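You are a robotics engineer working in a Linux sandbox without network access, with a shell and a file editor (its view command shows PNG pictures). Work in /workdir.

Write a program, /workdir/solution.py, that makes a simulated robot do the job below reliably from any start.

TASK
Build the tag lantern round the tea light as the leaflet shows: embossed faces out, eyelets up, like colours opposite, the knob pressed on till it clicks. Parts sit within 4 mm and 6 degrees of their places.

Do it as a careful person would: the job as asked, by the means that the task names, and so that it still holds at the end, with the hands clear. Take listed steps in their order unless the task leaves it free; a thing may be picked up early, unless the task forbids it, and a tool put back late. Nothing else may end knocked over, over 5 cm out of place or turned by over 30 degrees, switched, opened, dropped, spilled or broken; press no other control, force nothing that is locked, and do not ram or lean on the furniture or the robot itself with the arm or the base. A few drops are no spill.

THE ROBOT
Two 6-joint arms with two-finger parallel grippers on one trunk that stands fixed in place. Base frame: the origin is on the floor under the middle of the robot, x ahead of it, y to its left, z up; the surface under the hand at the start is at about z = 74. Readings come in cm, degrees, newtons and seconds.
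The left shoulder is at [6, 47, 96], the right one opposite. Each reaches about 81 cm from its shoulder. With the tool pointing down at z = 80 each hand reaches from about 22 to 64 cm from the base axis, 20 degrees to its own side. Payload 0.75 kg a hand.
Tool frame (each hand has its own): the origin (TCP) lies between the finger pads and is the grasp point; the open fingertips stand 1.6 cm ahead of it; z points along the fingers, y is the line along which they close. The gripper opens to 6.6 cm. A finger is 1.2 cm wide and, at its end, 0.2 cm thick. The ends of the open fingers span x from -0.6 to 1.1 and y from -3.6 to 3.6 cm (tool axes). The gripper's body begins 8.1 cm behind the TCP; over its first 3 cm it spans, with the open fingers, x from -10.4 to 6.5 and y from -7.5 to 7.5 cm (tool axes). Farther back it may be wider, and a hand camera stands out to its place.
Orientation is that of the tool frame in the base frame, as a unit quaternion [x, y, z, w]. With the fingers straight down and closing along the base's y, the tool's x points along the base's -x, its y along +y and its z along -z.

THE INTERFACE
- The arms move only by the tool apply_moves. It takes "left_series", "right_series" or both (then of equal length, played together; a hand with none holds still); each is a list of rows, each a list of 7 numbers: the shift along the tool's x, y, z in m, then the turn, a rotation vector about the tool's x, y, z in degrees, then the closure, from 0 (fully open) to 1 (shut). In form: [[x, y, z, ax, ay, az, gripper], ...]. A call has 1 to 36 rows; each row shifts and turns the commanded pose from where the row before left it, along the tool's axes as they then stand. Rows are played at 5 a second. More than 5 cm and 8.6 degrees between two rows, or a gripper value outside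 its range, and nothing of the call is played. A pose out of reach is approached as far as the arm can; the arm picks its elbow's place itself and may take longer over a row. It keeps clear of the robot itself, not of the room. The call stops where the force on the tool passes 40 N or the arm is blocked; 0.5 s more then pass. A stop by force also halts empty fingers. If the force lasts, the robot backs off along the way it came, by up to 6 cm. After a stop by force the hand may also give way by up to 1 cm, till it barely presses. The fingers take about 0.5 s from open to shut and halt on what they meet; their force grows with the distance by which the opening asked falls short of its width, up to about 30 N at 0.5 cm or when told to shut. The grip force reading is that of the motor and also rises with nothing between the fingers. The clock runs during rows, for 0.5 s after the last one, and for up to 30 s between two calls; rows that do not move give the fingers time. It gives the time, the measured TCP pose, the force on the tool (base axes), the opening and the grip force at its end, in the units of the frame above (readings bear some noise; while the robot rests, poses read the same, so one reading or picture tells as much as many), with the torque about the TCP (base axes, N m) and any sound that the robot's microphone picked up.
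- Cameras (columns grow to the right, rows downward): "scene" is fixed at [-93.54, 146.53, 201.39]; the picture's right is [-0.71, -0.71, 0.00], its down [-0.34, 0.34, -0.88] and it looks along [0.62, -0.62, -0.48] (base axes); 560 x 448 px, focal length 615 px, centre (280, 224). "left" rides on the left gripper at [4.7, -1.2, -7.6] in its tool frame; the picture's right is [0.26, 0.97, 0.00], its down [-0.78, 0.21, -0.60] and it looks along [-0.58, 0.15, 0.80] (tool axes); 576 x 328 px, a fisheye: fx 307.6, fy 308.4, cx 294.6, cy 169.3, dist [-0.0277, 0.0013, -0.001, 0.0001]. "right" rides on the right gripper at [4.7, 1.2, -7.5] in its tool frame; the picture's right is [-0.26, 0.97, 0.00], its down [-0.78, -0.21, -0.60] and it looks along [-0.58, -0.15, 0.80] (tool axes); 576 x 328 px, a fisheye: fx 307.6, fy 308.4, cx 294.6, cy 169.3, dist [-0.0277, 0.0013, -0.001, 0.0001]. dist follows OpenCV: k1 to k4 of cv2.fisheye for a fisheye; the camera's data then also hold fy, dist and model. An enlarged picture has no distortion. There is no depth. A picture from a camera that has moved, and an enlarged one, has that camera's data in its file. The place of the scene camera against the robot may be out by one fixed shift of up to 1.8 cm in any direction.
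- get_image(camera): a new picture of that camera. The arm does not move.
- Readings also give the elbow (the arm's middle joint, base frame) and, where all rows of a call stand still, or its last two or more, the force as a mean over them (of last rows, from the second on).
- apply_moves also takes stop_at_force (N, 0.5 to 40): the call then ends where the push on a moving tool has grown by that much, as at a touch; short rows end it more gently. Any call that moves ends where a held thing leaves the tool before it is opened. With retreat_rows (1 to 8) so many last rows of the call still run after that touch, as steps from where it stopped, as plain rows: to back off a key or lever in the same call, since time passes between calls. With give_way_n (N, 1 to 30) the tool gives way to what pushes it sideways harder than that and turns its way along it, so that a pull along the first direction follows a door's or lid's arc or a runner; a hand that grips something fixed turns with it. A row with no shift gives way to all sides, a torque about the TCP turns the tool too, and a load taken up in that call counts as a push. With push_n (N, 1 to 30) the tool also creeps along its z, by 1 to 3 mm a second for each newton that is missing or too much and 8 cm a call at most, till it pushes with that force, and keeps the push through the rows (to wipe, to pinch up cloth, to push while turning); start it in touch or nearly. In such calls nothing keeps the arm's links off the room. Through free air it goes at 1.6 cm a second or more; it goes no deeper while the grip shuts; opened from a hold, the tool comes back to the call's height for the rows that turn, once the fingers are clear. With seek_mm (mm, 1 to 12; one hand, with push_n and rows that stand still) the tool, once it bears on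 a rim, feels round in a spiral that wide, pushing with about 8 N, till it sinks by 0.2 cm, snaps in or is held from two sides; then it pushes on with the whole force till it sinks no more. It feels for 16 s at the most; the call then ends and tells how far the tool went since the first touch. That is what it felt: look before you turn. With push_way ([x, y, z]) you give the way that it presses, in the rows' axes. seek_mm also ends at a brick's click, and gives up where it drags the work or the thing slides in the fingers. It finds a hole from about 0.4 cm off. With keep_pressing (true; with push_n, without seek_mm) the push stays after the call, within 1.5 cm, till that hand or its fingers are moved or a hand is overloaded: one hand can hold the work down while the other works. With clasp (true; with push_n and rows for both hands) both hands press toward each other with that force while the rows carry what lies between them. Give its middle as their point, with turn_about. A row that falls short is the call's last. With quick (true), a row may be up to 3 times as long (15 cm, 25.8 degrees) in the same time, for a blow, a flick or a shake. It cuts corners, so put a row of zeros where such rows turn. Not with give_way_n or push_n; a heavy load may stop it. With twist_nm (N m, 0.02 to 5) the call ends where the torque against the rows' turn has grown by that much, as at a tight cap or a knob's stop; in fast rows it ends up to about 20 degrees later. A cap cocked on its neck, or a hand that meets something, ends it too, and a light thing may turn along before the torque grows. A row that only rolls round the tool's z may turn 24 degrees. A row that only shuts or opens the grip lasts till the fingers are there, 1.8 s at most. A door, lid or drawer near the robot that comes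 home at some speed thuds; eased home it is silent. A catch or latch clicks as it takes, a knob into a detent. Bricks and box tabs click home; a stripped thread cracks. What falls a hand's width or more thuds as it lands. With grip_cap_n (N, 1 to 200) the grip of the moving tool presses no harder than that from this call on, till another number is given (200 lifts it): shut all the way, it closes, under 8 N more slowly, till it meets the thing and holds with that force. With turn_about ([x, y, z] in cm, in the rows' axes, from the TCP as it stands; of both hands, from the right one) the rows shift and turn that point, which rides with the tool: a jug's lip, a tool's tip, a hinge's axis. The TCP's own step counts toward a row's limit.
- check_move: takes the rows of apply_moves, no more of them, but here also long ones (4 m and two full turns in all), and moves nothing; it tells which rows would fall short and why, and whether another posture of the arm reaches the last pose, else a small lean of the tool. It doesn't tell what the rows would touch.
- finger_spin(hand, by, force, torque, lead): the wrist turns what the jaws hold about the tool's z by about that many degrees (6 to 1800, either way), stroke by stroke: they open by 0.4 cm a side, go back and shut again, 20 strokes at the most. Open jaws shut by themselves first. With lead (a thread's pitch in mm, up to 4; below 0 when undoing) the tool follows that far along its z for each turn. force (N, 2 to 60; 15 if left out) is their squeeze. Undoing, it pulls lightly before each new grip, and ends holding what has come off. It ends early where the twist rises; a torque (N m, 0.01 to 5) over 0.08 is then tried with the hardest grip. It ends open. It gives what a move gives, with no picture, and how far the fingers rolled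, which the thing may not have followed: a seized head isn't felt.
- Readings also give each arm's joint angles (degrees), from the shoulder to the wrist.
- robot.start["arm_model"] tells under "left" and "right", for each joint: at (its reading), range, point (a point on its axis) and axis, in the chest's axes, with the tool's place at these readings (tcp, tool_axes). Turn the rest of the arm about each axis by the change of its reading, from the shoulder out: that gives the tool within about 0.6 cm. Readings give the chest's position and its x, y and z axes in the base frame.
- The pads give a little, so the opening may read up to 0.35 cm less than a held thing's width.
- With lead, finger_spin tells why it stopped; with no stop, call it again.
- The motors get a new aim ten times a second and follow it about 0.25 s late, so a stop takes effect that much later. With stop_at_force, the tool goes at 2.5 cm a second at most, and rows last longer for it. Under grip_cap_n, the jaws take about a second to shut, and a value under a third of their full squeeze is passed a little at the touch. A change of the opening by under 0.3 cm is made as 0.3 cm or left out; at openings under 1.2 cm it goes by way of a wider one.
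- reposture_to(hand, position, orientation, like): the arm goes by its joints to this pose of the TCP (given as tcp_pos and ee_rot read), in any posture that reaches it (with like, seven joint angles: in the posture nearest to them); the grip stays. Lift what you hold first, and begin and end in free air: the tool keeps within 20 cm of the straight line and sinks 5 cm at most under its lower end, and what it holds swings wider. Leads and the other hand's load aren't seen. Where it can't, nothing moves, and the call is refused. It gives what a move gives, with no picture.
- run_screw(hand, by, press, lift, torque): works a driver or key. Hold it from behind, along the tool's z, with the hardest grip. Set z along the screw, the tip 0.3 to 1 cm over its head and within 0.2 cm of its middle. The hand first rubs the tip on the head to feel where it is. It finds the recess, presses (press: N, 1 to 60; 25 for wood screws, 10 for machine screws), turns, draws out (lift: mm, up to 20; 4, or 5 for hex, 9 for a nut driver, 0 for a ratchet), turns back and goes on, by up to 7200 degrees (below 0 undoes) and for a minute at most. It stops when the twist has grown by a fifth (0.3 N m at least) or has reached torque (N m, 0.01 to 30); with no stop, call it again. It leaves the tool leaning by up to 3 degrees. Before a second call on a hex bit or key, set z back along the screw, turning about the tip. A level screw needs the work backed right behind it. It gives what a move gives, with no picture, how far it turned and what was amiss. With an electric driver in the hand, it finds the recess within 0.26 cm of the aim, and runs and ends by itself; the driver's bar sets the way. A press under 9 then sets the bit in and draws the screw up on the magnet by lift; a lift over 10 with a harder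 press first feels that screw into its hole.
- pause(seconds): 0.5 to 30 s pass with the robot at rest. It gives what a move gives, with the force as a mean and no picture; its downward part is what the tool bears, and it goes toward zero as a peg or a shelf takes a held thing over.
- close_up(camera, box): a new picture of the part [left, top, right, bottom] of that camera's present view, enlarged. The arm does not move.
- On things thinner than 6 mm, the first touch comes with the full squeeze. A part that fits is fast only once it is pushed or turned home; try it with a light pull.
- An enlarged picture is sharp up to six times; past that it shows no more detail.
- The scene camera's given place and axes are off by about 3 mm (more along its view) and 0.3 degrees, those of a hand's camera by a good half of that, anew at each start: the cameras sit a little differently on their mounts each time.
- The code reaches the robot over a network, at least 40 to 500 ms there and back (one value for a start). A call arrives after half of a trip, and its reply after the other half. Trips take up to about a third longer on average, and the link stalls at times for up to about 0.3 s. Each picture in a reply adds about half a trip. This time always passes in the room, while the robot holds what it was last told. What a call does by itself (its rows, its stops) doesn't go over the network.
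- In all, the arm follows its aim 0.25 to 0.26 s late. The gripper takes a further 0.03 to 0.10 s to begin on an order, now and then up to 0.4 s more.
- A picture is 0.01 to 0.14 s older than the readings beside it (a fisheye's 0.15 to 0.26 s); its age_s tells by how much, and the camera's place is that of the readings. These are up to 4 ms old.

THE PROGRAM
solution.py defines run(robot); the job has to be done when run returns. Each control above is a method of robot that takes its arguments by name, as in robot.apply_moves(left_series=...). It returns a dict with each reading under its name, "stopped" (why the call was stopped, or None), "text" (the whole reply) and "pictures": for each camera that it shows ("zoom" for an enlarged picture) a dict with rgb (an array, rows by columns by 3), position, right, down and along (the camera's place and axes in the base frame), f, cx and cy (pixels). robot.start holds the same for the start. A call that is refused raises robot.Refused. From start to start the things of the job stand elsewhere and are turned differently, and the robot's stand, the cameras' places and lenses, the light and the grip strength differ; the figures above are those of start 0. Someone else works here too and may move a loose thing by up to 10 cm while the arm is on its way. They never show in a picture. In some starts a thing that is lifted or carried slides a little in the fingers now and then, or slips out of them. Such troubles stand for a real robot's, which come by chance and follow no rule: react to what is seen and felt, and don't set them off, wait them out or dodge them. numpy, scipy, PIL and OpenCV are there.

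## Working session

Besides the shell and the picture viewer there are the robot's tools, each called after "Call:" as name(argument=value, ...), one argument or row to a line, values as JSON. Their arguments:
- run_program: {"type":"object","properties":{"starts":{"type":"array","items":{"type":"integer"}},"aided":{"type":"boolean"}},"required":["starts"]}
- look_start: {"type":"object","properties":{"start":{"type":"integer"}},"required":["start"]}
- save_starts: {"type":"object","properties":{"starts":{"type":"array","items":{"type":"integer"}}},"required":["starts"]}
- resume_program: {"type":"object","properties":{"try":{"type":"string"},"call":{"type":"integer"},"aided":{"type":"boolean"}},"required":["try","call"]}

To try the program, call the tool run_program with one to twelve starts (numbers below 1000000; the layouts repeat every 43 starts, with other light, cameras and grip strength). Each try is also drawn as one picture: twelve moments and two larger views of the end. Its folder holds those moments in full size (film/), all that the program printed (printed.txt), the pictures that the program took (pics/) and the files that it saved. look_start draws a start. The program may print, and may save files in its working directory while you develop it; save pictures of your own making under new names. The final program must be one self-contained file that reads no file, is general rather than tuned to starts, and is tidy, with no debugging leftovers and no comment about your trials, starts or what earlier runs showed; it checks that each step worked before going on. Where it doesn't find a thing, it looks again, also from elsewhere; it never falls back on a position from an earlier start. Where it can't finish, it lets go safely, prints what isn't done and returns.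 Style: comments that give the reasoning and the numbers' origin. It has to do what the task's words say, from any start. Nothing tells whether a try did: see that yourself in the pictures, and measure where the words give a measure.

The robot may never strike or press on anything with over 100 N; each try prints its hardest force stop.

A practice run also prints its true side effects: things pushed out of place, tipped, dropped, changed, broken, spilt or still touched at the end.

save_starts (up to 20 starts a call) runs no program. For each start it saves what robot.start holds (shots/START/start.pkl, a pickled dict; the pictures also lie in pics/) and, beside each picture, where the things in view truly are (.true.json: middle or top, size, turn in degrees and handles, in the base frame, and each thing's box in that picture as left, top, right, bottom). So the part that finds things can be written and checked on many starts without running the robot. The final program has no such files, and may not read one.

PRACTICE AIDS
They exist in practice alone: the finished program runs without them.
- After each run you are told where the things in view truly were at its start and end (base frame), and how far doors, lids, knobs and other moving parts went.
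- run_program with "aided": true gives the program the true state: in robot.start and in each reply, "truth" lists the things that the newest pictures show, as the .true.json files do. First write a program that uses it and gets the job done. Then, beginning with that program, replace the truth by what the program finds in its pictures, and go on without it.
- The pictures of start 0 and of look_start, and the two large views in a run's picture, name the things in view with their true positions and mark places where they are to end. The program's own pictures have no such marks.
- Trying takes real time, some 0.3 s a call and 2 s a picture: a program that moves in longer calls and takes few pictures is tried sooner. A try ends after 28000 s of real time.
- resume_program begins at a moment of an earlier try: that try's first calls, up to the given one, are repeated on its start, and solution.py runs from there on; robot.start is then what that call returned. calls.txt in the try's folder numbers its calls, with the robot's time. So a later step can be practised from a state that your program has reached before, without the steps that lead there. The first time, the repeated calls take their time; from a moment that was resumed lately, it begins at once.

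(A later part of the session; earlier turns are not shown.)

```bash
cd /workdir && cat src/p10_geometry.py src/p15_colours.py src/p20_shapes.py
```

```text
import collections
import functools
import itertools

import cv2
import numpy as np
from scipy.optimize import least_squares
from scipy.spatial import ConvexHull
from scipy.spatial.transform import Rotation

# ======================================================================================
# Geometry. Lengths are in cm and angles in degrees; a pose is a 4 x 4 matrix.
# ======================================================================================

UP = np.array([0.0, 0.0, 1.0])
DOWN = np.diag([-1.0, 1.0, -1.0])  # the tool's axes with the fingers straight down
RAD = np.pi / 180


def turn(vector):
    """The rotation matrix of a rotation vector."""
    return cv2.Rodrigues(np.asarray(vector, float) * RAD)[0]


def turn_of(R):
    return Rotation.from_matrix(R[:3, :3]).as_rotvec() / RAD


def pose(at=(0, 0, 0), R=None):
    T = np.eye(4)
    T[:3, 3] = at
    if R is not None:
        T[:3, :3] = R
    return T


def upright(at, yaw=0.0):
    return pose(at, turn([0, 0, yaw]))


def inverse(T):
    return pose(-T[:3, :3].T @ T[:3, 3], T[:3, :3].T)


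def apply(T, points):
    return np.asarray(points, float) @ T[:3, :3].T + T[:3, 3]


def shifted(T, by):
    """T moved along the base's axes."""
    return pose(T[:3, 3] + by, T[:3, :3])


def twist(six):
    return pose(six[:3], turn(six[3:]))


def difference(A, B):
    """Shift and turn that lead from pose B to pose A, in the base's axes."""
    return np.r_[A[:3, 3] - B[:3, 3], turn_of(A[:3, :3] @ B[:3, :3].T)]


def between(A, B, part):
    """The pose that lies that part of the way from A to B."""
    way = part * difference(B, A)
    return pose(A[:3, 3] + way[:3], turn(way[3:]) @ A[:3, :3])


def unit(v):
    return v / np.maximum(np.linalg.norm(v, axis=-1, keepdims=True), 1e-12)


def yaw_of(T):
    return np.arctan2(T[1, 0], T[0, 0]) / RAD


def tilt_of(T):
    return np.arccos(np.clip(T[2, 2], -1, 1)) / RAD


def bearing(v):
    return np.arctan2(v[1], v[0]) / RAD


def heading(angle):
    return np.array([np.cos(angle * RAD), np.sin(angle * RAD), 0.0])


def wrap(angle, period=360.0):
    return (angle + period / 2) % period - period / 2


def tool(at, toward=0.0, lean=0.0, roll=0.0):
    """A tool pose: the fingers point down, leaning `toward` a compass direction."""
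    return pose(at, turn([0, 0, toward]) @ turn([0, -lean, 0]) @ DOWN @ turn([0, 0, roll]))


def box_corners(x, y, z):
    return np.array(list(itertools.product(x, y, z)), float)


def square_stack(*levels):
    """Corners of squares about the z axis, given as (half width, z)."""
    return np.vstack([box_corners((-h, h), (-h, h), (z,)) for h, z in levels])


def round_stack(*levels, sides=32):
    """Points on circles about the z axis, given as (radius, z)."""
    a = np.arange(sides) * 2 * np.pi / sides
    return np.vstack([np.c_[r * np.cos(a), r * np.sin(a), np.full(sides, z)] for r, z in levels])


def hull_planes(points):
    """The planes (normal, offset) of a convex hull; inside is where all are negative."""
    planes = ConvexHull(points).equations
    return planes[np.unique(np.round(planes, 4) + 0.0, axis=0, return_index=True)[1]]


# ======================================================================================
# Colours. Each test takes pixels (R, G, B) and tells from 0 to 1 how well they fit.
# ======================================================================================

def ramp(value, none, full):
    return np.clip((value - none) / (full - none), 0, 1)


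def is_black(rgb):
    return ramp(rgb.max(-1), 95, 60)


def is_walnut(rgb):
    return ramp(rgb[..., 0], 170, 140) * ramp(rgb[..., 0] - rgb[..., 2], -4, 4)


def is_pink(rgb):
    red = rgb[..., 0] + 8
    return ramp(rgb[..., 1] / red, 0.66, 0.54) * ramp((rgb[..., 2] - rgb[..., 1]) / red, -0.10, -0.02)


def is_teal(rgb):
    return ramp((rgb[..., 1] - rgb[..., 0]) / (rgb[..., 1] + 12), 0.04, 0.2)


def is_copper(rgb):
    red = rgb[..., 0] + 4
    return np.maximum(ramp(rgb[..., 1] / red, 0.64, 0.54) * ramp((rgb[..., 1] - rgb[..., 2]) / red, 0.02, 0.08),
                      0.7 * ramp(red, 215, 245))


def is_white(rgb):
    return ramp(rgb[..., 2] / (rgb[..., 0] + 4), 0.55, 0.68) * ramp(rgb[..., 1], 50, 80)


def is_card(rgb):
    red = rgb[..., 0] + 4
    return (ramp(rgb[..., 1] / red, 0.55, 0.65) * ramp(rgb[..., 1] / red, 0.98, 0.9)
            * ramp(rgb[..., 2] / red, 0.82, 0.72) * ramp(red, 45, 75))


# The tests above only tell an edge's inside from its outside. These must pick a part out of the whole table.

def is_dark_wood(rgb):
    red = rgb[..., 0] + 2
    return ramp(red, 160, 135) * ramp(red, 30, 45) * ramp(np.abs(rgb[..., 1] / red - 0.77), 0.19, 0.12)


def is_red_copper(rgb):
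    red = rgb[..., 0] + 2
    return ramp(rgb[..., 1] / red, 0.64, 0.56) * ramp((rgb[..., 1] - rgb[..., 2]) / red, 0.06, 0.12)


def is_cream(rgb):
    red = rgb[..., 0] + 2
    blue = rgb[..., 2] / red
    return np.maximum(ramp(blue, 0.68, 0.76) * ramp(blue, 0.96, 0.9) * ramp(red, 120, 160), ramp(rgb[..., 2], 210, 235))


def is_jet(rgb):
    return ramp(rgb.max(-1), 80, 52)


# ======================================================================================
# Shapes: what the parts and the hand look like, as edges to be found in pictures and
# convex solids that hide what lies behind them.
# ======================================================================================

class Shape:
    """Edge samples (point, direction, the normals of both faces) and convex solids."""

    def __init__(self, *colours):
        self.colours = colours  # tests for what lies inside an edge; most parts have just one
        self.samples = np.zeros((0, 16))
        self.solids = []
        self.corners = np.zeros((0, 3))
        self.dots = np.zeros((0, 3))  # along the solids' edges, for measuring gaps

    def edge(self, a, b, n1, n2, smooth=False, inner=False, colour=0, sided=False, step=0.2, margin=0.08):
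        """A smooth edge shows only as an outline; behind an inner one lies the part itself;
        a sided one is the rim of its first face, and shows only with that."""
        a, b = np.array(a, float), np.array(b, float)
        length = np.linalg.norm(b - a)
        margin = min(margin, length / 3)
        count = max(1, int(round((length - 2 * margin) / step)))
        at = margin + (np.arange(count) + 0.5) * (length - 2 * margin) / count
        rest = np.r_[(b - a) / length, unit(np.array(n1, float)), unit(np.array(n2, float)), smooth, inner, colour, sided]
        rows = np.c_[a + at[:, None] * rest[:3], np.tile(rest, (count, 1))]
        self.samples = np.vstack([self.samples, rows])

    def loop(self, corners, face, hole=False, **options):
        """The rim of a flat face, or of a hole in it; corners run anticlockwise about `face`."""
        for a, b in zip(corners, np.roll(corners, -1, axis=0)):
            self.edge(a, b, face, np.cross(b - a, face) * (-1 if hole else 1), **options)

    def solid(self, points, edges=True, **options):
        hull, dots = ConvexHull(points), [self.dots]
        for i, neighbours in enumerate(hull.neighbors):
            for j in neighbours[neighbours > i]:
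                n1, n2 = hull.equations[i, :3], hull.equations[j, :3]
                if n1 @ n2 < 0.9999:
                    a, b = points[np.intersect1d(hull.simplices[i], hull.simplices[j])]
                    dots.append(np.linspace(a, b, min(int(np.linalg.norm(b - a) / 0.7), 24) + 2))
                    if edges:
                        self.edge(a, b, n1, n2, **{"smooth": n1 @ n2 > 0.75, **options})
        dots = np.vstack(dots)
        self.dots = dots[np.unique(np.round(dots / 0.25), axis=0, return_index=True)[1]]
        self.solids.append(hull_planes(points))
        self.corners = np.vstack([self.corners, points])
        self.low, self.high = self.corners.min(0), self.corners.max(0)
        return self

    def distance(self, points, far=6.0):
        """How near the nearest of the points comes (never overstated; below 0 inside)."""
        points = points[((points > self.low - far) & (points < self.high + far)).all(1)]
        if not len(points):
            return far
        return min(far, *((points @ planes[:, :3].T + planes[:, 3]).max(1).min() for planes in self.solids))

    def hides(self, eye, points):
        """Which of the points the solids hide from the eye (both in the shape's frame)."""
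        hidden = np.zeros(len(points), bool)
        if not len(points) or (np.maximum(eye, points.max(0)) < self.low).any() or (
                np.minimum(eye, points.min(0)) > self.high).any():
            return hidden
        way = eye - points
        far = np.linalg.norm(way, axis=1)
        way = way / far[:, None]
        for planes in self.solids:
            height = points @ planes[:, :3].T + planes[:, 3] + 0.015  # an edge must not hide itself
            rate = way @ planes[:, :3].T
            cross = -height / np.where(np.abs(rate) < 1e-9, 1e-9, rate)
            enter = np.where(rate < 0, cross, 0).max(1).clip(0)
            leave = np.where(rate >= 0, cross, np.inf).min(1)
            hidden |= enter < np.minimum(leave, far)
        return hidden


def gap_between(shape, T, other, U):
    """The gap between two shapes: where convex solids meet, an edge of one enters the other."""
    across = inverse(U) @ T
    corners = apply(across, shape.corners)
    apart = np.maximum(corners.min(0) - other.high, other.low - corners.max(0)).max()
    if apart > 3:
        return apart
    near = other.distance(apply(across, shape.dots))
    return min(near, shape.distance(apply(inverse(across), other.dots)))


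def square(half, z, centre=(0, 0)):
    return np.array([[centre[0] + half * x, centre[1] + half * y, z]
                     for x, y in ((1, -1), (1, 1), (-1, 1), (-1, -1))])


def circle(radius, z, centre=(0, 0), sides=24):
    return round_stack((radius, z), sides=sides) + [centre[0], centre[1], 0]


TABLE_Z = 74.0
BOARD_Z = TABLE_Z + 0.8
FOOT_HEIGHT = 2.2
PITCH = 3.15  # sockets, posts and the frame's holes lie this far from both centre lines
CORNERS = [np.array([x * PITCH, y * PITCH, 0.0]) for x, y in ((1, 1), (-1, 1), (-1, -1), (1, -1))]
SOCKET_DEPTH = 1.6
RECESS_DEPTH = 0.5
POST_LENGTH = 12.6
PIN_LENGTH = 0.8
TAG_WIDTH, TAG_HEIGHT = 5.4, 10.8
FRAME_HEIGHT = 1.0
SPIGOT_DEPTH = 1.0
CUPOLA_TOP = 3.6


def make_foot():
    """Origin: the middle of the top face."""
    shape = Shape(is_walnut)
    shape.solid(square_stack((5, -FOOT_HEIGHT), (5, 0)), edges=False)
    shape.loop(square(5, 0), UP, margin=0.5, step=0.3)
    shape.loop(square(5, -FOOT_HEIGHT)[::-1], -UP, margin=0.5, step=0.6)
    for corner in CORNERS:
        shape.loop(square(0.825, 0, corner), UP, hole=True, inner=True, margin=0.12)
    shape.loop(circle(2.0, 0, sides=40), UP, hole=True, inner=True, step=0.4)
    return shape


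def make_post():
    """Origin: the middle of the lower end. A groove 0.32 wide runs down each face."""
    shape = Shape(is_black)
    top = POST_LENGTH
    shape.solid(square_stack((0.8, 0), (0.8, top)), edges=False)
    shape.solid(round_stack((0.35, top), (0.35, top + 0.5), (0.15, top + PIN_LENGTH), sides=8), edges=False)
    for k in range(4):
        x, y, _ = turn([0, 0, 90 * k]).T
        shape.edge(0.8 * (x + y), 0.8 * (x + y) + (top - 0.15) * UP, x, y, step=0.3)
        for side in (y, -y):
            lip, mouth = 0.8 * x + 0.16 * side, 0.8 * x + 0.24 * side + top * UP
            shape.edge(lip, lip + (top - 0.3) * UP, x, -side, inner=True, step=0.7)
            shape.edge(lip, 0.8 * (x + side), x, -UP, step=0.08, margin=0.05)
            shape.edge(mouth, 0.8 * (x + side) + top * UP, x, UP, step=0.1, margin=0.04)
            shape.edge(mouth, mouth - 0.35 * x, -side, UP, inner=True, step=0.1, margin=0.04)
    return shape


def make_tag(colour):
    """Origin: the middle of the lower edge; the embossed, coloured face looks along +x."""
    shape = Shape(colour, is_card)
    y, z = TAG_WIDTH / 2, TAG_HEIGHT
    face = np.array([[0.1, y, 0], [0.1, y, z - 0.73], [0.1, y - 0.73, z],
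                     [0.1, 0.73 - y, z], [0.1, -y, z - 0.73], [0.1, -y, 0]])
    shape.solid(np.vstack([face, face * [-1, 1, 1]]), edges=False)
    x = np.array([1.0, 0, 0])
    for a, b in zip(face, np.roll(face, -1, axis=0)):
        # The coloured face counts wherever it shows; the bare back and rim only where they make the outline.
        rim = unit(np.cross(b - a, x))
        shape.edge(a, b, x, rim, sided=True, step=0.25)
        shape.edge(a, b, rim, x, smooth=True, colour=1, sided=True, step=0.25)
        shape.edge(a - 0.2 * x, b - 0.2 * x, rim, -x, smooth=True, colour=1, step=0.25)
    return shape


def make_tea_light():
    """Origin: the middle of the underside."""
    shape = Shape(is_white).solid(round_stack((1.9, 0), (1.9, 1.65), sides=40))
    return shape.solid(round_stack((0.3, 1.65), (0.42, 2.3), (0.05, 3.6), sides=8), edges=False)


def make_frame():
    """Origin: the middle of the underside."""
    shape = Shape(is_walnut)
    for k in range(4):
        shape.solid(box_corners((2.2, 4.5), (-4.5, 4.5), (0, FRAME_HEIGHT)) @ turn([0, 0, 90 * k]), edges=False)
    for z, way in ((FRAME_HEIGHT, 1), (0, -1)):
        shape.loop(square(4.5, z)[::way], way * UP, step=0.3)
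        shape.loop(square(2.2, z)[::way], way * UP, hole=True, inner=True, step=0.3)
    for corner in CORNERS:
        shape.loop(circle(0.4, FRAME_HEIGHT, corner, sides=12), UP, hole=True, inner=True)
    return shape


def make_roof():
    """Origin: the middle of the eaves' underside; below it the spigot, above the cupola and its pin."""
    shape = Shape(is_copper)
    shape.solid(square_stack((4.3, 0), (4.3, 0.2), (1.47, 1.97)), step=0.3)
    shape.solid(square_stack((1.47, 1.96), (1.3, CUPOLA_TOP)), inner=True, step=0.15)
    shape.solid(round_stack((0.3, CUPOLA_TOP), (0.3, CUPOLA_TOP + 0.55), sides=12), inner=True)
    return shape.solid(square_stack((2.1, -SPIGOT_DEPTH), (2.1, 0)), edges=False)


def make_knob():
    """Origin: the middle; the hole is in the flange, at the lower end."""
    shape = Shape(is_black).solid(round_stack((0.8, -1.1), (0.8, -0.9), (0.66, -0.7), sides=20), step=0.15)
    shape.loop(circle(0.3, -1.1, sides=12)[::-1], -UP, hole=True, inner=True)
    ball = (0.66, -0.7), (1.0, -0.2), (1.0, 0.6), (0.65, 1.0), (0.02, 1.1)
    return shape.solid(round_stack(*ball, sides=20), smooth=True, step=0.15)


@functools.lru_cache(None)
def make_hand(opening, margin=0.0):
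    """The hand in its tool frame: two wedge fingers, the rail, the motor and two cameras."""
    shape = Shape()
    m = margin
    for side in (1, -1):
        finger = np.vstack([box_corners((-wide - m, wide + m), (inner - m, outer + m), (z,))
                            for wide, inner, outer, z in ((0.6, 0, 0.2, 1.6 + m), (2.8, 0.35, 2.2, -4.0),
                                                          (2.8, 0.45, 2.7, -5.5), (2.1, 0.45, 2.7, -8.1))])
        shape.solid((finger + [0, opening / 2, 0]) * [1, side, 1], edges=False)
    for x, y, z in (((-2.2, 2.2), (-7.5, 7.5), (-10.8, -8.1)), ((-3.6, 3.6), (-4.5, 4.5), (-11.0, -10.2)),
                    ((-4.2, 2.2), (-3.0, 3.0), (-20.0, -10.2)), ((-13.5, -4.0), (-2.4, 2.4), (-15.0, -9.4)),
                    ((2.2, 6.5), (-2.4, 2.4), (-10.6, -8.1))):
        shape.solid(box_corners(*[(low - m, high + m) for low, high in (x, y, z)]), edges=False)
    return shape


def make_blocks(*boxes):
    """An obstacle made of boxes, each given by its ranges in x, y and z."""
    shape = Shape()
    for box in boxes:
        shape.solid(box_corners(*box), edges=False)
    return shape


# The boards' origins are the middles of their top faces, x pointing away from the robot.
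SLAB = (-13, 13), (-13, 13), (TABLE_Z - BOARD_Z, 0)
POST_PLACES = [(8.5, y) for y in (-9, -3, 3, 9)]
TAG_PLACES = [(x, y) for x in (4, 10) for y in (-5.5, 5.5)]
POST_BOARD = make_blocks(SLAB, ((6.7, 10.3), (-10.9, 10.9), (0, 1.4)),
                         *[((-8.5, -0.5), (y - 0.5, y + 0.5), (0, 0.8)) for y in (2.3, 9.9)])
TAG_BOARD = make_blocks(SLAB, ((-9.5, -3.4), (1.4, 7.5), (0, 1.0)),
                        *[((x - 1, x + 1), (y - 3.2, y + 3.2), (0, 2.2)) for x, y in TAG_PLACES])
FOREARM = make_blocks(((-3.2, 3.2), (-3.2, 3.2), (-3, 33)))
FOOT, POST, TEA_LIGHT, FRAME, ROOF = make_foot(), make_post(), make_tea_light(), make_frame(), make_roof()
PINK_TAG, TEAL_TAG, KNOB = make_tag(is_pink), make_tag(is_teal), make_knob()
```

```bash
cd /workdir && cat src/p30_vision.py
```

```text
# ======================================================================================
# Vision: poses are found by laying the shapes' edges on the edges in the pictures.
# ======================================================================================

class Body:
    """A frame with an uncertain pose against its parent (the base if there is none).

    `doubt` is the spread of that pose along and about its own axes."""

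    def __init__(self, T, shape=None, parent=None, doubt=(0,) * 6, name=""):
        self.T, self.shape, self.parent, self.name = T, shape, parent, name
        self.doubt = np.array(doubt, float)

    @property
    def world(self):
        return self.T if self.parent is None else self.parent.world @ self.T

    @property
    def at(self):
        return self.world[:3, 3]

    def attach(self, parent):
        """Changes the parent and leaves the body where it is."""
        self.T, self.parent = self.world if parent is None else inverse(parent.world) @ self.world, parent

    def rides_on(self, other):
        return self is other or (self.parent is not None and self.parent.rides_on(other))


class View:
    """A picture, the camera that took it, and the bodies that may stand in its way."""

    def __init__(self, picture, camera, blockers=(), gain=1.0):
        self.lens = {key: value for key, value in picture.items() if key != "rgb"}
        self.rgb = picture["rgb"].astype(np.float32) * np.float32(gain)
        self.soft = cv2.GaussianBlur(self.rgb, (0, 0), 0.9)
        self.camera, self.blockers = camera, list(blockers)
        self.size = np.array(self.rgb.shape[1::-1])

    def project(self, points):
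        return project(self.lens, apply(inverse(self.camera.world), points))

    def rays(self, pixels):
        """Unit directions, in the base's axes, of what shows at these pixels."""
        lens = self.lens
        flat = (np.asarray(pixels, float) - [lens["cx"], lens["cy"]]) / [lens["f"], lens.get("fy", lens["f"])]
        depth = np.ones(flat.shape[:-1])
        if "dist" in lens:
            bent = np.maximum(np.linalg.norm(flat, axis=-1), 1e-9)
            angle = bent
            for _ in range(4):
                angle = bent / fisheye_factor(lens, angle)
            depth = bent / np.tan(angle)
        return unit(np.concatenate([flat, depth[..., None]], -1)) @ self.camera.world[:3, :3].T

    def on_plane(self, pixels, z):
        rays, eye = self.rays(pixels), self.camera.at
        return eye + rays * ((z - eye[2]) / np.minimum(rays[..., 2:], -1e-6))

    def sees(self, points, bodies=(), border=3):
        eye = self.camera.world
        pixels = self.project(points)
        seen = ((pixels > border) & (pixels < self.size - border)).all(1) & ((points - eye[:3, 3]) @ eye[:3, 2] > 1)
        blockers = [(body.shape, body.world) for body in dict.fromkeys([*bodies, *self.blockers])]
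        seen[seen] = in_sight(eye[:3, 3], points[seen], blockers)
        return seen

    def colours(self, pixels):
        grid = (np.asarray(pixels) - 0.5).astype(np.float32)
        flat = grid.reshape(len(grid), -1, 2)
        taken = cv2.remap(self.soft, flat[..., 0], flat[..., 1], cv2.INTER_LINEAR, borderMode=cv2.BORDER_REPLICATE)
        return taken.reshape(grid.shape[:-1] + (3,))


def in_sight(eye, points, blockers):
    """Which of the points the eye sees past the blockers, given as (shape, pose)."""
    seen = np.ones(len(points), bool)
    for shape, T in blockers:
        back = inverse(T)
        seen[seen] = ~shape.hides(apply(back, eye), apply(back, points[seen]))
    return seen


def fisheye_factor(lens, angle):
    return 1 + sum(k * angle ** (2 * i + 2) for i, k in enumerate(lens["dist"]))


def project(lens, points):
    """Pixels of points that are given in the camera's axes."""
    if "dist" in lens:
        radius = np.maximum(np.linalg.norm(points[..., :2], axis=-1), 1e-9)
        angle = np.arctan2(radius, points[..., 2])
        scale = angle * fisheye_factor(lens, np.minimum(angle, 1.6)) / radius
    else:
        scale = 1 / np.maximum(points[..., 2], 1e-3)
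    return points[..., :2] * scale[..., None] * [lens["f"], lens.get("fy", lens["f"])] + [lens["cx"], lens["cy"]]


class Edges:
    """The edge samples of one body that one view shows, and how they move with the free poses."""

    def __init__(self, view, body, others, free, most=260):
        T, eye = body.world, view.camera.at
        rows = body.shape.samples
        sight = unit(apply(inverse(T), eye) - rows[:, :3])
        facing = np.c_[(sight * rows[:, 6:9]).sum(1), (sight * rows[:, 9:12]).sum(1)]
        smooth, inner, _, sided = rows[:, 12:].T > 0
        outline = facing.min(1) < 0
        keep = np.where(sided, facing[:, 0], facing.max(1)) > 0
        keep &= (outline | ~smooth) & (np.abs((sight * rows[:, 3:6]).sum(1)) < 0.995)
        keep[keep] = view.sees(apply(T, rows[keep, :3]), others)
        index = np.flatnonzero(keep)
        if len(index) > most:
            index = index[np.linspace(0, len(index) - 1, most).astype(int)]
        rows = rows[index]
        self.view, self.body, self.count = view, body, len(index)
        self.outer = ((outline | sided) & ~inner)[index]
        self.colour = rows[:, 14].astype(int)
        self.points = points = apply(T, rows[:, :3])
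        self.pixels = view.project(points)
        slope = np.stack([view.project(points + 0.01 * axis) - self.pixels for axis in np.eye(3)], -1) / 0.01
        self.tangent = unit(np.einsum("nij,nj->ni", slope, rows[:, 3:6] @ T[:3, :3].T))
        normal = self.tangent[:, ::-1] * [1, -1]
        pull = np.einsum("ni,nij->nj", normal, slope)
        away = (rows[:, 6:9] * ~sided[index, None] + rows[:, 9:12]) @ T[:3, :3].T
        outward = np.where((pull * away).sum(1) < 0, -1, 1)[:, None]
        self.normal, pull = normal * outward, pull * outward
        self.swell = np.linalg.norm(pull, axis=1) * self.outer  # pixels for each cm that the outline grows
        columns = []
        for node in free:
            W = node.world
            sign = int(body.rides_on(node)) - int(view.camera.rides_on(node))
            columns += [sign * pull @ W[:3, :3], sign * RAD * np.cross(points - W[:3, 3], pull) @ W[:3, :3]]
        self.jacobian = np.hstack(columns) if columns else np.zeros((self.count, 0))

    def scan(self, reach):
        """Edge strength (0 to 1) and colour gradient at each pixel step across the samples."""
        steps = np.arange(-reach - 3, reach + 4)
        across = self.pixels[:, None] + steps[None, :, None] * self.normal[:, None]
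        # Averaging along the edge calms the camera's grain and the parts' textures.
        rgb = sum(self.view.colours(across + k * self.tangent[:, None]) for k in (-4, -2, 0, 2, 4)) / 5
        gradient = np.linalg.norm(rgb[:, 4:-2] - rgb[:, 2:-4], axis=-1)
        # A step counts in proportion to the brightness there, so dark parts get their due.
        contrast = gradient / (rgb[:, 3:-3].mean(-1) + 25)
        strength = contrast ** 2 / (contrast ** 2 + 0.11 ** 2)
        own = np.choose(self.colour[:, None], [test(rgb) for test in self.body.shape.colours])
        inside, outside = own[:, :-6], own[:, 6:]
        fits = np.where(self.outer[:, None], inside * (1 - 0.35 * outside), 0.3 + 0.7 * np.maximum(inside, outside))
        return strength * fits, gradient


class Fit:
    """Moves the free bodies, within their doubt, until the targets' edges lie on the pictures'."""

    def __init__(self, views, targets, free):
        self.views, self.targets, self.free = views, targets, free
        self.start = [node.T for node in free]
        self.spread = np.maximum(np.concatenate([node.doubt for node in free]), 1e-4)
        self.random = np.random.default_rng(0)

    def edges(self):
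        found = [Edges(view, body, self.targets, self.free) for view in self.views for body in self.targets]
        return [edges for edges in found if edges.count]

    def offset(self):
        """How far the free bodies have gone from their starts, in units of their doubt."""
        gone = [inverse(start) @ node.T for start, node in zip(self.start, self.free)]
        return np.concatenate([np.r_[T[:3, 3], turn_of(T)] for T in gone]) / self.spread

    def move(self, step):
        for node, six in zip(self.free, (step * self.spread).reshape(-1, 6)):
            node.T = node.T @ twist(six)

    def search(self, scale=1.0):
        """A random search that narrows round by round; edges are blurred to match its width."""
        groups = self.edges()
        if not groups:
            return self
        J = np.vstack([edges.jacobian for edges in groups]) * self.spread
        reach = int(np.clip(2.8 * scale * np.percentile(np.linalg.norm(J, axis=1), 85), 6, 110))
        strength = np.vstack([edges.scan(reach)[0] for edges in groups]).astype(np.float32)
        rows, gone = np.arange(len(J))[None] * strength.shape[1], self.offset()
        # The few samples that alone tell of some direction count more than the many that say the same.
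        weight = np.sqrt((J @ np.linalg.inv(J.T @ J + 4 * np.eye(len(gone))) * J).sum(1) + 1e-9)
        weight = (weight / weight.sum()).astype(np.float32)
        tries = self.random.normal(size=(1500, len(gone))) * scale * 1.2
        tries[0] = 0
        blur = reach / 9
        while True:
            table = cv2.dilate(strength, np.ones((1, 2 * int(blur / 2) + 1), np.uint8))
            table = cv2.GaussianBlur(table, (2 * int(2 * blur) + 1, 1), blur * 0.7)
            table -= 0.6 * cv2.blur(table, (2 * int(4 * blur) + 1, 1))  # busy texture is no edge
            table[:, [0, -1]] = 0
            moved = tries.astype(np.float32) @ J.T.astype(np.float32)
            taken = table.ravel()[rows + np.clip(moved + (reach + 0.5), 0, 2 * reach).astype(np.int32)]
            worth = taken @ weight - 0.0015 * ((tries + gone) ** 2).sum(1)
            best = tries[np.argsort(-worth)[:40]]
            if blur < 1.3:
                break
            # New tries scatter round the best ones by about the blur, in every direction that shows.
            scatter = np.linalg.inv(J.T @ J / len(J) / (0.6 * blur) ** 2 + np.eye(len(gone)) / (0.5 * scale) ** 2)
            noise = self.random.normal(size=(760, len(gone))) @ np.linalg.cholesky(scatter).T
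            tries = np.vstack([best, best[(self.random.random(760) ** 2 * 40).astype(int)] + noise])
            blur *= 0.68
        self.move(best[0])
        return self

    def polish(self, reaches=(6, 4, 3)):
        """Robust least squares on the nearest strong edge of each sample."""
        self.sigma = self.spread.copy()
        for reach in reaches:
            groups = self.edges()
            if not groups:
                break
            J = np.vstack([edges.jacobian for edges in groups]) * self.spread
            # Blur makes a part look some 0.2 mm larger or smaller; on a small one that would pass for distance.
            J = np.c_[J, np.vstack([0.02 * np.outer(edges.swell, [edges.body is body for body in self.targets])
                                    for edges in groups])]
            miss, weight = (np.concatenate(part) for part in zip(*(nearest_edge(edges, reach) for edges in groups)))
            step, gone = np.zeros(J.shape[1]), np.r_[self.offset(), np.zeros(len(self.targets))]
            for _ in range(5):
                # Neighbouring samples err alike, so each counts as if it were good to 2 pixels only.
                w = weight / (1 + ((miss - J @ step) / (0.25 * reach)) ** 2) / 2.0 ** 2
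                information = J.T @ (J * w[:, None]) + np.eye(len(step))
                step = np.linalg.solve(information, J.T @ (w * miss) - gone)
            self.move(step[:len(self.spread)])
            self.sigma = np.sqrt(np.diag(np.linalg.inv(information)))[:len(self.spread)] * self.spread
        return self

    def run(self):
        return self.search(1.0).search(0.3).polish()

    def support(self, body=None):
        """The share of the samples in sight that lie on an edge, and how many are in sight."""
        groups = [edges for edges in self.edges() if body in (None, edges.body)]
        if not groups:
            return 0.0, 0
        miss, weight = (np.concatenate(part) for part in zip(*(nearest_edge(edges, 3) for edges in groups)))
        return float(np.mean(ramp(weight, 0.1, 0.4) * (np.abs(miss) < 1.6))), len(miss)


def nearest_edge(edges, reach):
    """For each sample: how many pixels outward the best edge lies, and how strong it is."""
    strength, gradient = edges.scan(reach + 1)
    before, here, after = gradient[:, :-2], gradient[:, 1:-1], gradient[:, 2:]
    steps = np.arange(-reach, reach + 1)
    worth = strength[:, 1:-1] * ((here >= before) & (here > after)) * np.exp(-0.5 * (steps / reach) ** 2)
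    row, best = np.arange(len(worth)), worth.argmax(1)
    a, b, c = before[row, best], here[row, best], after[row, best]
    return steps[best] + np.clip(0.5 * (a - c) / np.minimum(a - 2 * b + c, -1e-6), -0.5, 0.5), worth[row, best]
```

```bash
cd /workdir && cat src/p40_arm.py src/p50_cell.py
```

```text
# ======================================================================================
# The arms.
# ======================================================================================

class Kinematics:
    """The six real joints of robot.start["arm_model"] (its third one is a dummy)."""

    JOINTS = [0, 1, 3, 4, 5, 6]

    def __init__(self, model, chest):
        self.home = np.array(model["at"])[self.JOINTS]
        self.limits = np.array(model["range"])[self.JOINTS]
        self.points = apply(chest, np.array(model["point"])[self.JOINTS])
        self.axes = unit(np.array(model["axis"])[self.JOINTS]) @ chest[:3, :3].T
        self.tool = chest @ pose(model["tcp"], Rotation.from_matrix(np.array(model["tool_axes"]).T).as_matrix())

    def chain(self, joints):
        """The tool's pose, and a point on each joint's axis with that axis."""
        R, shift = np.eye(3), np.zeros(3)
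        points, axes = np.empty((6, 3)), np.empty((6, 3))
        for i, angle in enumerate(joints - self.home):
            points[i], axes[i] = R @ self.points[i] + shift, R @ self.axes[i]
            R = R @ turn(self.axes[i] * angle)
            shift = points[i] - R @ self.points[i]
        return pose(shift, R) @ self.tool, points, axes

    def forward(self, joints):
        return self.chain(joints)[0]

    def posture(self, T):
        """Rough joint angles for a pose, elbow up and wrist bent down; None if out of reach.

        By the arm model both links are 30.3 cm long, the upper one is set off by 11.3
        degrees, and the TCP lies 20 cm beyond the wrist."""
        wrist = T[:3, 3] - 20 * T[:3, 2] - self.points[1]
        far = np.linalg.norm(wrist)
        if far > 60.5:
            return None
        bend, slope = np.arccos(far / 60.6) / RAD, np.arccos(wrist[2] / far) / RAD
        R = turn([0, -slope - bend, 0]) @ turn([0, 0, -bearing(wrist)]) @ T[:3, :3]
        mirror = np.sign(self.axes[0, 2])  # the left arm counts its rolling joints the other way
        return np.array([mirror * bearing(wrist), slope - bend - 11.3, 2 * bend + 11.3,
                         mirror * bearing(R[:, 2]), tilt_of(R), mirror * bearing([-R[2, 0], R[2, 1]])])

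    def solve(self, T, joints):
        """Joint angles for a pose, by damped Newton steps from `joints`; None if out of reach."""
        for _ in range(30):
            now, points, axes = self.chain(joints)
            miss = np.r_[T[:3, 3] - now[:3, 3], cv2.Rodrigues(T[:3, :3] @ now[:3, :3].T)[0].ravel() / RAD]
            if np.abs(miss).max() < 2e-3:
                return joints
            J = np.vstack([RAD * np.cross(axes, now[:3, 3] - points).T, axes.T])
            step = J.T @ np.linalg.solve(J @ J.T + 1e-5 * np.eye(6), miss)
            joints = joints + step * min(1.0, 25 / np.abs(step).max())
        return None


def is_easy(joints):
    """Inside the joints' ranges, clear of a straight elbow or wrist, where the arm stalls or swings
    round, and with the elbow at most 8 cm farther out than the shoulder: a wall stands beside the table."""
    outward = -30 * np.sin(joints[0] * RAD) * np.sin(joints[1] * RAD)
    return outward < 8 and ((joints > [-170, -100, 24, -125, 14, -168]) & (joints < [170, 67, 165, 125, 122, 168])).all()


# How far a hand may truly be from its readings: at first, and once the offsets are known.
RAW_DOUBT = (1.2, 1.2, 0.8, 3.5, 3.5, 3.0)
HAND_DOUBT = (0.25, 0.25, 0.25, 0.5, 0.5, 0.7)


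class Link:
    """The robot and its latest readings."""

    def __init__(self, robot):
        self.robot, self.readings = robot, robot.start

    def call(self, control, **arguments):
        reply = getattr(self.robot, control)(**arguments)
        if "time_s" in reply:
            self.readings = reply
        return reply


class Arm:
    """One arm, with what has been learnt about its errors.

    Three poses are kept apart: the commanded one, the one that the motors read (which
    trails the command by the joints' friction) and the true one (the readings plus fixed
    joint offsets, plus what the latest picture showed beyond them)."""

    def __init__(self, link, side):
        start = link.robot.start
        self.link, self.side = link, side
        chest = pose(start["chest position"], np.array(start["chest axes"]).T)
        self.kinematics = Kinematics(start["arm_model"][side], chest)
        self.shoulder = self.kinematics.points[1]
        self.command = self.read_pose()
        self.closure = 0.0
        self.offsets = np.zeros(6)
        self.seen_error = np.eye(4)
        self.doubt = RAW_DOUBT
        # Per joint, command minus reading = sag + direction * friction; both are learnt.
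        self.lag = np.c_[np.zeros(6), [0.35, 0.65, 0.2, 0.2, 0.1, 0.2]]
        self.lag_doubt = np.array([np.diag([0.2, 0.12]) ** 2] * 6)
        picture = start["pictures"][side]
        self.lens = {key: value for key, value in picture.items() if key != "rgb"}
        self.mount = inverse(self.command) @ camera_pose(picture)
        # What is held rides on the pads; it can slide on them and pivot about the closing line.
        self.pads = Body(np.eye(4), doubt=(0.2, 0.12, 0.2, 0.8, 2.0, 1.0))
        self.held = None
        self.refresh()

    def refresh(self):
        """New bodies for the hand and its camera; earlier pictures keep theirs."""
        self.hand = Body(self.pose(), make_hand(round(self.reading("opening"), 1)), doubt=self.doubt, name=self.side)
        self.camera = Body(self.mount, parent=self.hand)
        self.pads.parent = self.hand

    def hold(self, part, grip):
        """The fingers have shut on a part; `grip` is the tool's pose in the part's frame."""
        self.pads.T = np.eye(4)
        part.T, part.parent, self.held = inverse(grip), self.pads, part

    def carrying(self, T):
        """The tool's pose that brings the held part to pose T."""
        return T @ inverse(self.pads.T @ self.held.T)

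    def reading(self, name):
        return self.link.readings[f"{self.side}_{name}"]

    def read_pose(self):
        return pose(self.reading("tcp_pos"), Rotation.from_quat(self.reading("ee_rot")).as_matrix())

    def joints(self):
        """The motors' angles; the pose reading gives them more finely than their own readings."""
        rough = np.array(self.reading("joint angles"))[Kinematics.JOINTS]
        fine = self.kinematics.solve(self.read_pose(), rough)
        return rough if fine is None or np.abs(fine - rough).max() > 3 else fine

    def pose(self, joints=None):
        return self.seen_error @ self.kinematics.forward((self.joints() if joints is None else joints) + self.offsets)

    def posture(self, T):
        """Rough motor angles for a true pose, or None where the arm would move badly."""
        joints = self.kinematics.posture(T)
        return joints - self.offsets if joints is not None and is_easy(joints - self.offsets) else None

    def bodies(self, joints=None, opening=None):
        """The hand, the forearm and what is held, as (shape, pose), here or at other joint angles."""
        T, points, axes = self.kinematics.chain((self.joints() if joints is None else joints) + self.offsets)
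        T = self.seen_error @ T
        forearm = pose(points[2], np.c_[np.cross(axes[2], axes[3]), axes[2], axes[3]])
        hand = self.hand.shape if opening is None else make_hand(opening)
        return [(hand, T), (FOREARM, forearm)] + ([(self.held.shape, T @ self.pads.T @ self.held.T)] if self.held else [])

    def correct(self, T):
        """A picture has shown that the tool is truly at T."""
        self.seen_error = T @ inverse(self.pose()) @ self.seen_error

    def solve(self, T, near=None):
        near = self.joints() if near is None else near
        joints = self.kinematics.solve(inverse(self.seen_error) @ T, near + self.offsets)
        return None if joints is None else joints - self.offsets

    def rows_through(self, path):
        """Rows that lead the command through these joint angles, one row for each."""
        rows = []
        for joints in path:
            T = self.kinematics.forward(joints)
            step = inverse(self.command) @ T
            parts = int(max(np.linalg.norm(step[:3, 3]) / 4.9, np.linalg.norm(turn_of(step)) / 8.5)) + 1
            spin = turn_of(step) / parts
            for k in range(parts):
                rows.append([*(turn(-k * spin) @ step[:3, 3] / parts / 100), *spin, self.closure])
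            self.command = T
        return rows

    def play(self, rows, **options):
        for first in range(0, len(rows), 36):
            series = [[float(value) for value in row] for row in rows[first:first + 36]]
            reply = self.link.call("apply_moves", **{f"{self.side}_series": series}, **options)
            if reply["stopped"]:
                self.lose_command()
                break
        self.refresh()
        return reply

    def lose_command(self):
        """After a stop or a felt move the command lies somewhere near the reading."""
        self.command = self.read_pose()
        self.lag[:, 0] = 0
        self.lag_doubt[:, 0, 0] += 0.5 ** 2

    def follow(self, path, free=True, **options):
        """Moves through joint angles, each joint's command leading by its friction.

        `free` says that nothing is touched, so the lag at the end tells of the joints alone."""
        first = self.joints()
        before, way, aims = first, np.zeros(6), []
        for joints in path:
            # Under 0.06 degrees (0.5 mm) a joint is better left resting in its dead band.
            step = joints - before
            way = np.where(np.abs(step) > 0.06, np.sign(step), way)
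            before = np.where(np.abs(step) > 0.06, joints, before)
            aims.append(joints + self.lag[:, 0] + 0.9 * way * self.lag[:, 1])
        reply = self.play(self.rows_through(aims + aims[-1:]), **options)
        if free:
            miss = difference(self.pose(), self.pose(path[-1]))
            if reply["stopped"] or np.linalg.norm(miss[:3]) > 2.5 or np.linalg.norm(miss[3:]) > 6:
                self.lose_command()
                raise Trouble(f"the {self.side} arm was held up on its way ({reply['stopped']})")
            self.learn_lag(aims[-1], way, first)
        return reply

    def learn_lag(self, aim, way, first):
        """One Kalman step for each joint that has moved the way it was led."""
        now = self.joints()
        travelled = np.abs(now - first).sum()
        for i, noise in enumerate((0.06, 0.08, 0.08, 0.4, 0.2, 0.4)):
            P = self.lag_doubt[i] + np.diag([1e-3, 1e-4]) * (0.2 + travelled / 5)
            if way[i]:
                h = np.array([1.0, way[i]])
                gain = P @ h / (h @ P @ h + noise ** 2)
                self.lag[i] += gain * (aim[i] - now[i] - h @ self.lag[i])
                self.lag[i, 1] = np.clip(self.lag[i, 1], 0, 1.2)
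                P = P - np.outer(gain, h @ P)
            self.lag_doubt[i] = P

    def line(self, *poses, step=2.0, **options):
        """Moves the true tool along straight lines, `step` cm (or thrice as many degrees) a row."""
        path, joints, here = [], self.joints(), self.pose()
        for T in poses:
            way = difference(T, here)
            count = int(max(np.linalg.norm(way[:3]) / step, np.linalg.norm(way[3:]) / (3 * step))) + 1
            for part in np.arange(1, count + 1) / count:
                joints = self.solve(between(here, T, part), joints)
                if joints is None:
                    raise Trouble(f"the {self.side} arm can't reach {np.round(T[:3, 3])}")
                path.append(joints)
            here = T
        return self.follow(path, **options)

    def settle(self, T, within=0.04, tries=8, point=(0, 0, 0)):
        """Repeats a short move until that point of the tool is `within` so many cm of its aim."""
        for _ in range(tries):
            if np.abs(apply(self.pose(), point) - apply(T, point)).max() < within:
                break
            self.line(T)

    def grip(self, opening, **options):
        """Opens or shuts the fingers to that many cm, and tells what they then read."""
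        self.closure = float(np.clip(1 - opening / 6.55, 0, 1))
        self.play([[0] * 6 + [self.closure]] * 2, **options)
        return self.reading("opening")


class Trouble(Exception):
    """A step can't be done."""


def camera_pose(picture):
    axes = np.array([picture["right"], picture["down"], picture["along"]]).T
    return pose(picture["position"], Rotation.from_matrix(axes).as_matrix())


# ======================================================================================
# The cell: both arms among the things, free paths, and looking.
# ======================================================================================

def strain(joints):
    """0 for an easy posture; about 1 for a stretched elbow or a straight or twisted wrist."""
    return (ramp(joints[2], 50, 24) ** 2 + ramp(joints[4], 35, 14) ** 2 + ramp(joints[4], 105, 122) ** 2
            + 0.5 * (joints[3] / 90) ** 2 + (joints[5] / 165) ** 4)


class Cell:
    def __init__(self, robot):
        self.link = Link(robot)
        self.left, self.right = Arm(self.link, "left"), Arm(self.link, "right")
        table, stand = ((15, 100), (-75, 75), (60, TABLE_Z)), ((-25, 20), (-65, 65), (60, 86))
        wall = (-25, 100), (-75, -62), (60, 140)
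        self.furniture = [Body(np.eye(4), make_blocks(box)) for box in (table, stand, wall)]
        self.things = []

    def other(self, arm):
        return self.right if arm is self.left else self.left

    def obstacles(self, arm, ignore=()):
        """All that this arm must keep clear of, as (shape, pose)."""
        standing = [body for body in self.furniture + self.things if body not in ignore and not (
            body.rides_on(self.left.hand) or body.rides_on(self.right.hand))]
        return [(body.shape, body.world) for body in standing]

    def room(self, mine, obstacles, enough=0.0):
        """The least gap between two sets of (shape, pose); it stops short once under `enough`."""
        least = 6.0
        for shape, T in mine:
            for other, U in obstacles:
                least = min(least, gap_between(shape, T, other, U))
                if least < enough:
                    return least
        return least

    def choose(self, arm, options, obstacles, margin=0.2):
        """The best of several plans, each (cost, [(tool pose, opening), ...], *whatever is to be returned).

        Strained postures and narrow gaps add to the cost."""
        postures, gaps, ranked = {}, {}, []
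        for cost, stations, *rest in options:
            keys = [((np.round(T, 3) + 0.0).tobytes(), opening) for T, opening in stations]
            for key, (T, _) in zip(keys, stations):
                if key not in postures:
                    postures[key] = arm.posture(T)
                if postures[key] is None:
                    break
            else:
                ranked.append((cost + max(strain(postures[key]) for key in keys), keys, stations, rest))
        best, best_cost = None, np.inf
        for cost, keys, stations, rest in sorted(ranked, key=lambda plan: plan[0]):
            if cost >= best_cost:
                break
            for key, (T, opening) in zip(keys, stations):
                if key not in gaps:
                    gaps[key] = self.room([(make_hand(opening), T), arm.bodies(postures[key])[1]], obstacles, margin)
                if gaps[key] < margin:
                    break
            else:
                cost += sum(0.6 * ramp(gaps[key], margin + 1.0, margin) ** 2 for key in keys)
                if cost < best_cost:
                    best, best_cost = rest, cost
        return best

    def travel(self, arm, T, margin=1.5):
        """Goes to a pose by the joints, over whatever stands between."""
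        arm.seen_error = np.eye(4)
        first, last = arm.joints(), arm.posture(T)
        last = None if last is None else arm.solve(T, last)
        if last is None:
            raise Trouble(f"the {arm.side} arm can't reach {np.round(T[:3, 3])}")
        obstacles = self.obstacles(arm) + self.other(arm).bodies()
        ends = [(arm.pose(joints)[:3, 3], self.room(arm.bodies(joints), obstacles, -9) - 0.15) for joints in (first, last)]

        def is_free(a, b):
            path = pace([a, b])
            for joints in path[len(path) // 2:] + path[:len(path) // 2]:
                mine = arm.bodies(joints)
                if is_easy(a) and is_easy(b) and not is_easy(joints):
                    return False
                # Close to either end the gap may be as narrow as it is there.
                need = min(margin, *(gap + 0.25 * np.linalg.norm(mine[0][1][:3, 3] - at) for at, gap in ends))
                if self.room(mine, obstacles, need) < need:
                    return False
            return True

        if is_free(first, last):
            return arm.follow(pace([first, last]))
        # Routes grow from both ends until two of them meet: first up, then back along the fingers, then anyhow.
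        routes, random = ([[first]], [[last]]), np.random.default_rng(0)
        for attempt in range(240):
            own, others = routes[attempt % 2], routes[1 - attempt % 2]
            stage = attempt // 2
            route = own[-1] if stage < 6 else own[random.integers(len(own))]
            here = arm.pose(route[-1])
            step = -5 * here[:3, 2] if stage % 2 else 6 * UP
            if stage >= 6:
                step, here = step + random.normal(size=3) * 5, here @ pose(R=turn(random.normal(size=3) * 12))
            via = arm.solve(shifted(here, step), route[-1])
            if via is not None and is_easy(via) and is_free(route[-1], via):
                own.append(route + [via])
                for far in others[::-1][:4]:
                    if is_free(via, far[-1]):
                        route = own[-1] + far[::-1]
                        return arm.follow(pace(route[::-1] if attempt % 2 else route))
        raise Trouble(f"the {arm.side} arm has no free way to {np.round(T[:3, 3])}")

    def picture(self, arm, points=None, pad=0.6):
        """An enlarged picture of these points and `pad` cm round them, or the camera's whole view."""
        blockers = [arm.hand, self.other(arm).hand] + self.things
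        if points is None:
            return View(self.link.call("get_image", camera=arm.side)["pictures"][arm.side], arm.camera, blockers)
        local = apply(inverse(arm.camera.world), points)
        pixels = project(arm.lens, local)
        pad *= arm.lens["f"] / np.linalg.norm(local, axis=1).min()
        low, high = np.maximum(pixels.min(0) - pad, 0), np.minimum(pixels.max(0) + pad, HAND_PICTURE)
        half = np.minimum(max(48, (high - low).max() / 2), HAND_PICTURE / 2)  # 96 pixels make a sixfold zoom
        middle = np.clip((low + high) / 2, half, HAND_PICTURE - half)
        box = [int(value) for value in (*(middle - half), *(middle + half))]
        return View(self.link.call("close_up", camera=arm.side, box=box)["pictures"]["zoom"], arm.camera, blockers)

    def viewpoint(self, arm, points, distance, slant, azimuth=None, extra=(), sight=None):
        """A free pose from which the camera sees the points, from about `distance` cm away,
        `slant` degrees off the vertical and, if given, looking toward one of the `azimuth` directions.

        `extra` lists further obstacles; `sight` what may hide the points, if not the obstacles."""
        middle = points.mean(0)
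        obstacles = self.obstacles(arm) + list(extra)
        radial = bearing(middle - arm.shoulder)
        ranked = []
        for toward, lean, roll, up, far in itertools.product(
                range(-75, 76, 15), (0, 15, 30, 45, 60), (0, -45, 45, -90, 90), (15, 3), (1, 1.2, 1.45, 1.75)):
            T = tool((0, 0, 0), radial + toward, lean, roll)
            way = T[:3, :3] @ arm.mount[:3, :3] @ [0, -np.sin(up * RAD), np.cos(up * RAD)]
            cost = ((np.arccos(-way[2]) / RAD - slant) / 15) ** 2 + 3 * (far - 1) + abs(roll) / 300 + 0.2 * (up < 10)
            if azimuth is not None:
                cost += (np.abs(wrap(bearing(way) - np.array(azimuth))).min() / 20) ** 2
            if cost < 6:
                eye = middle - way * distance * far
                T[:3, 3] = eye - T[:3, :3] @ arm.mount[:3, 3]
                joints = arm.posture(T)
                if joints is not None:
                    ranked.append((cost + strain(joints), joints, T, eye))
        best, best_cost = None, np.inf
        for cost, joints, T, eye in sorted(ranked, key=lambda option: option[0]):
            if cost >= best_cost:
                break
            mine = arm.bodies(joints)
            cost += 8 * (1 - in_sight(eye, points, (obstacles if sight is None else sight) + mine).mean())
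            if cost < best_cost and self.room(mine, obstacles, 2.5) >= 2.5:
                best, best_cost = T, cost
        if best is None:
            raise Trouble(f"the {arm.side} hand finds no place to look from")
        return best


def pace(route):
    """Joint angles along a route, one set for a row; each leg starts and ends gently."""
    path = []
    for a, b in zip(route, route[1:]):
        # About 3 cm or 7 degrees of the tool's motion make the longest step.
        length = np.abs((b - a) / [3, 3, 4, 7, 7, 7]).max()
        count = int(1.4 * length) + 2 if length > 0 else 0
        path += [a + (b - a) * (1 - np.cos(np.pi * k / count)) / 2 for k in range(1, count + 1)]
    return path or [route[-1]]


HAND_PICTURE = np.array([576, 328])
```

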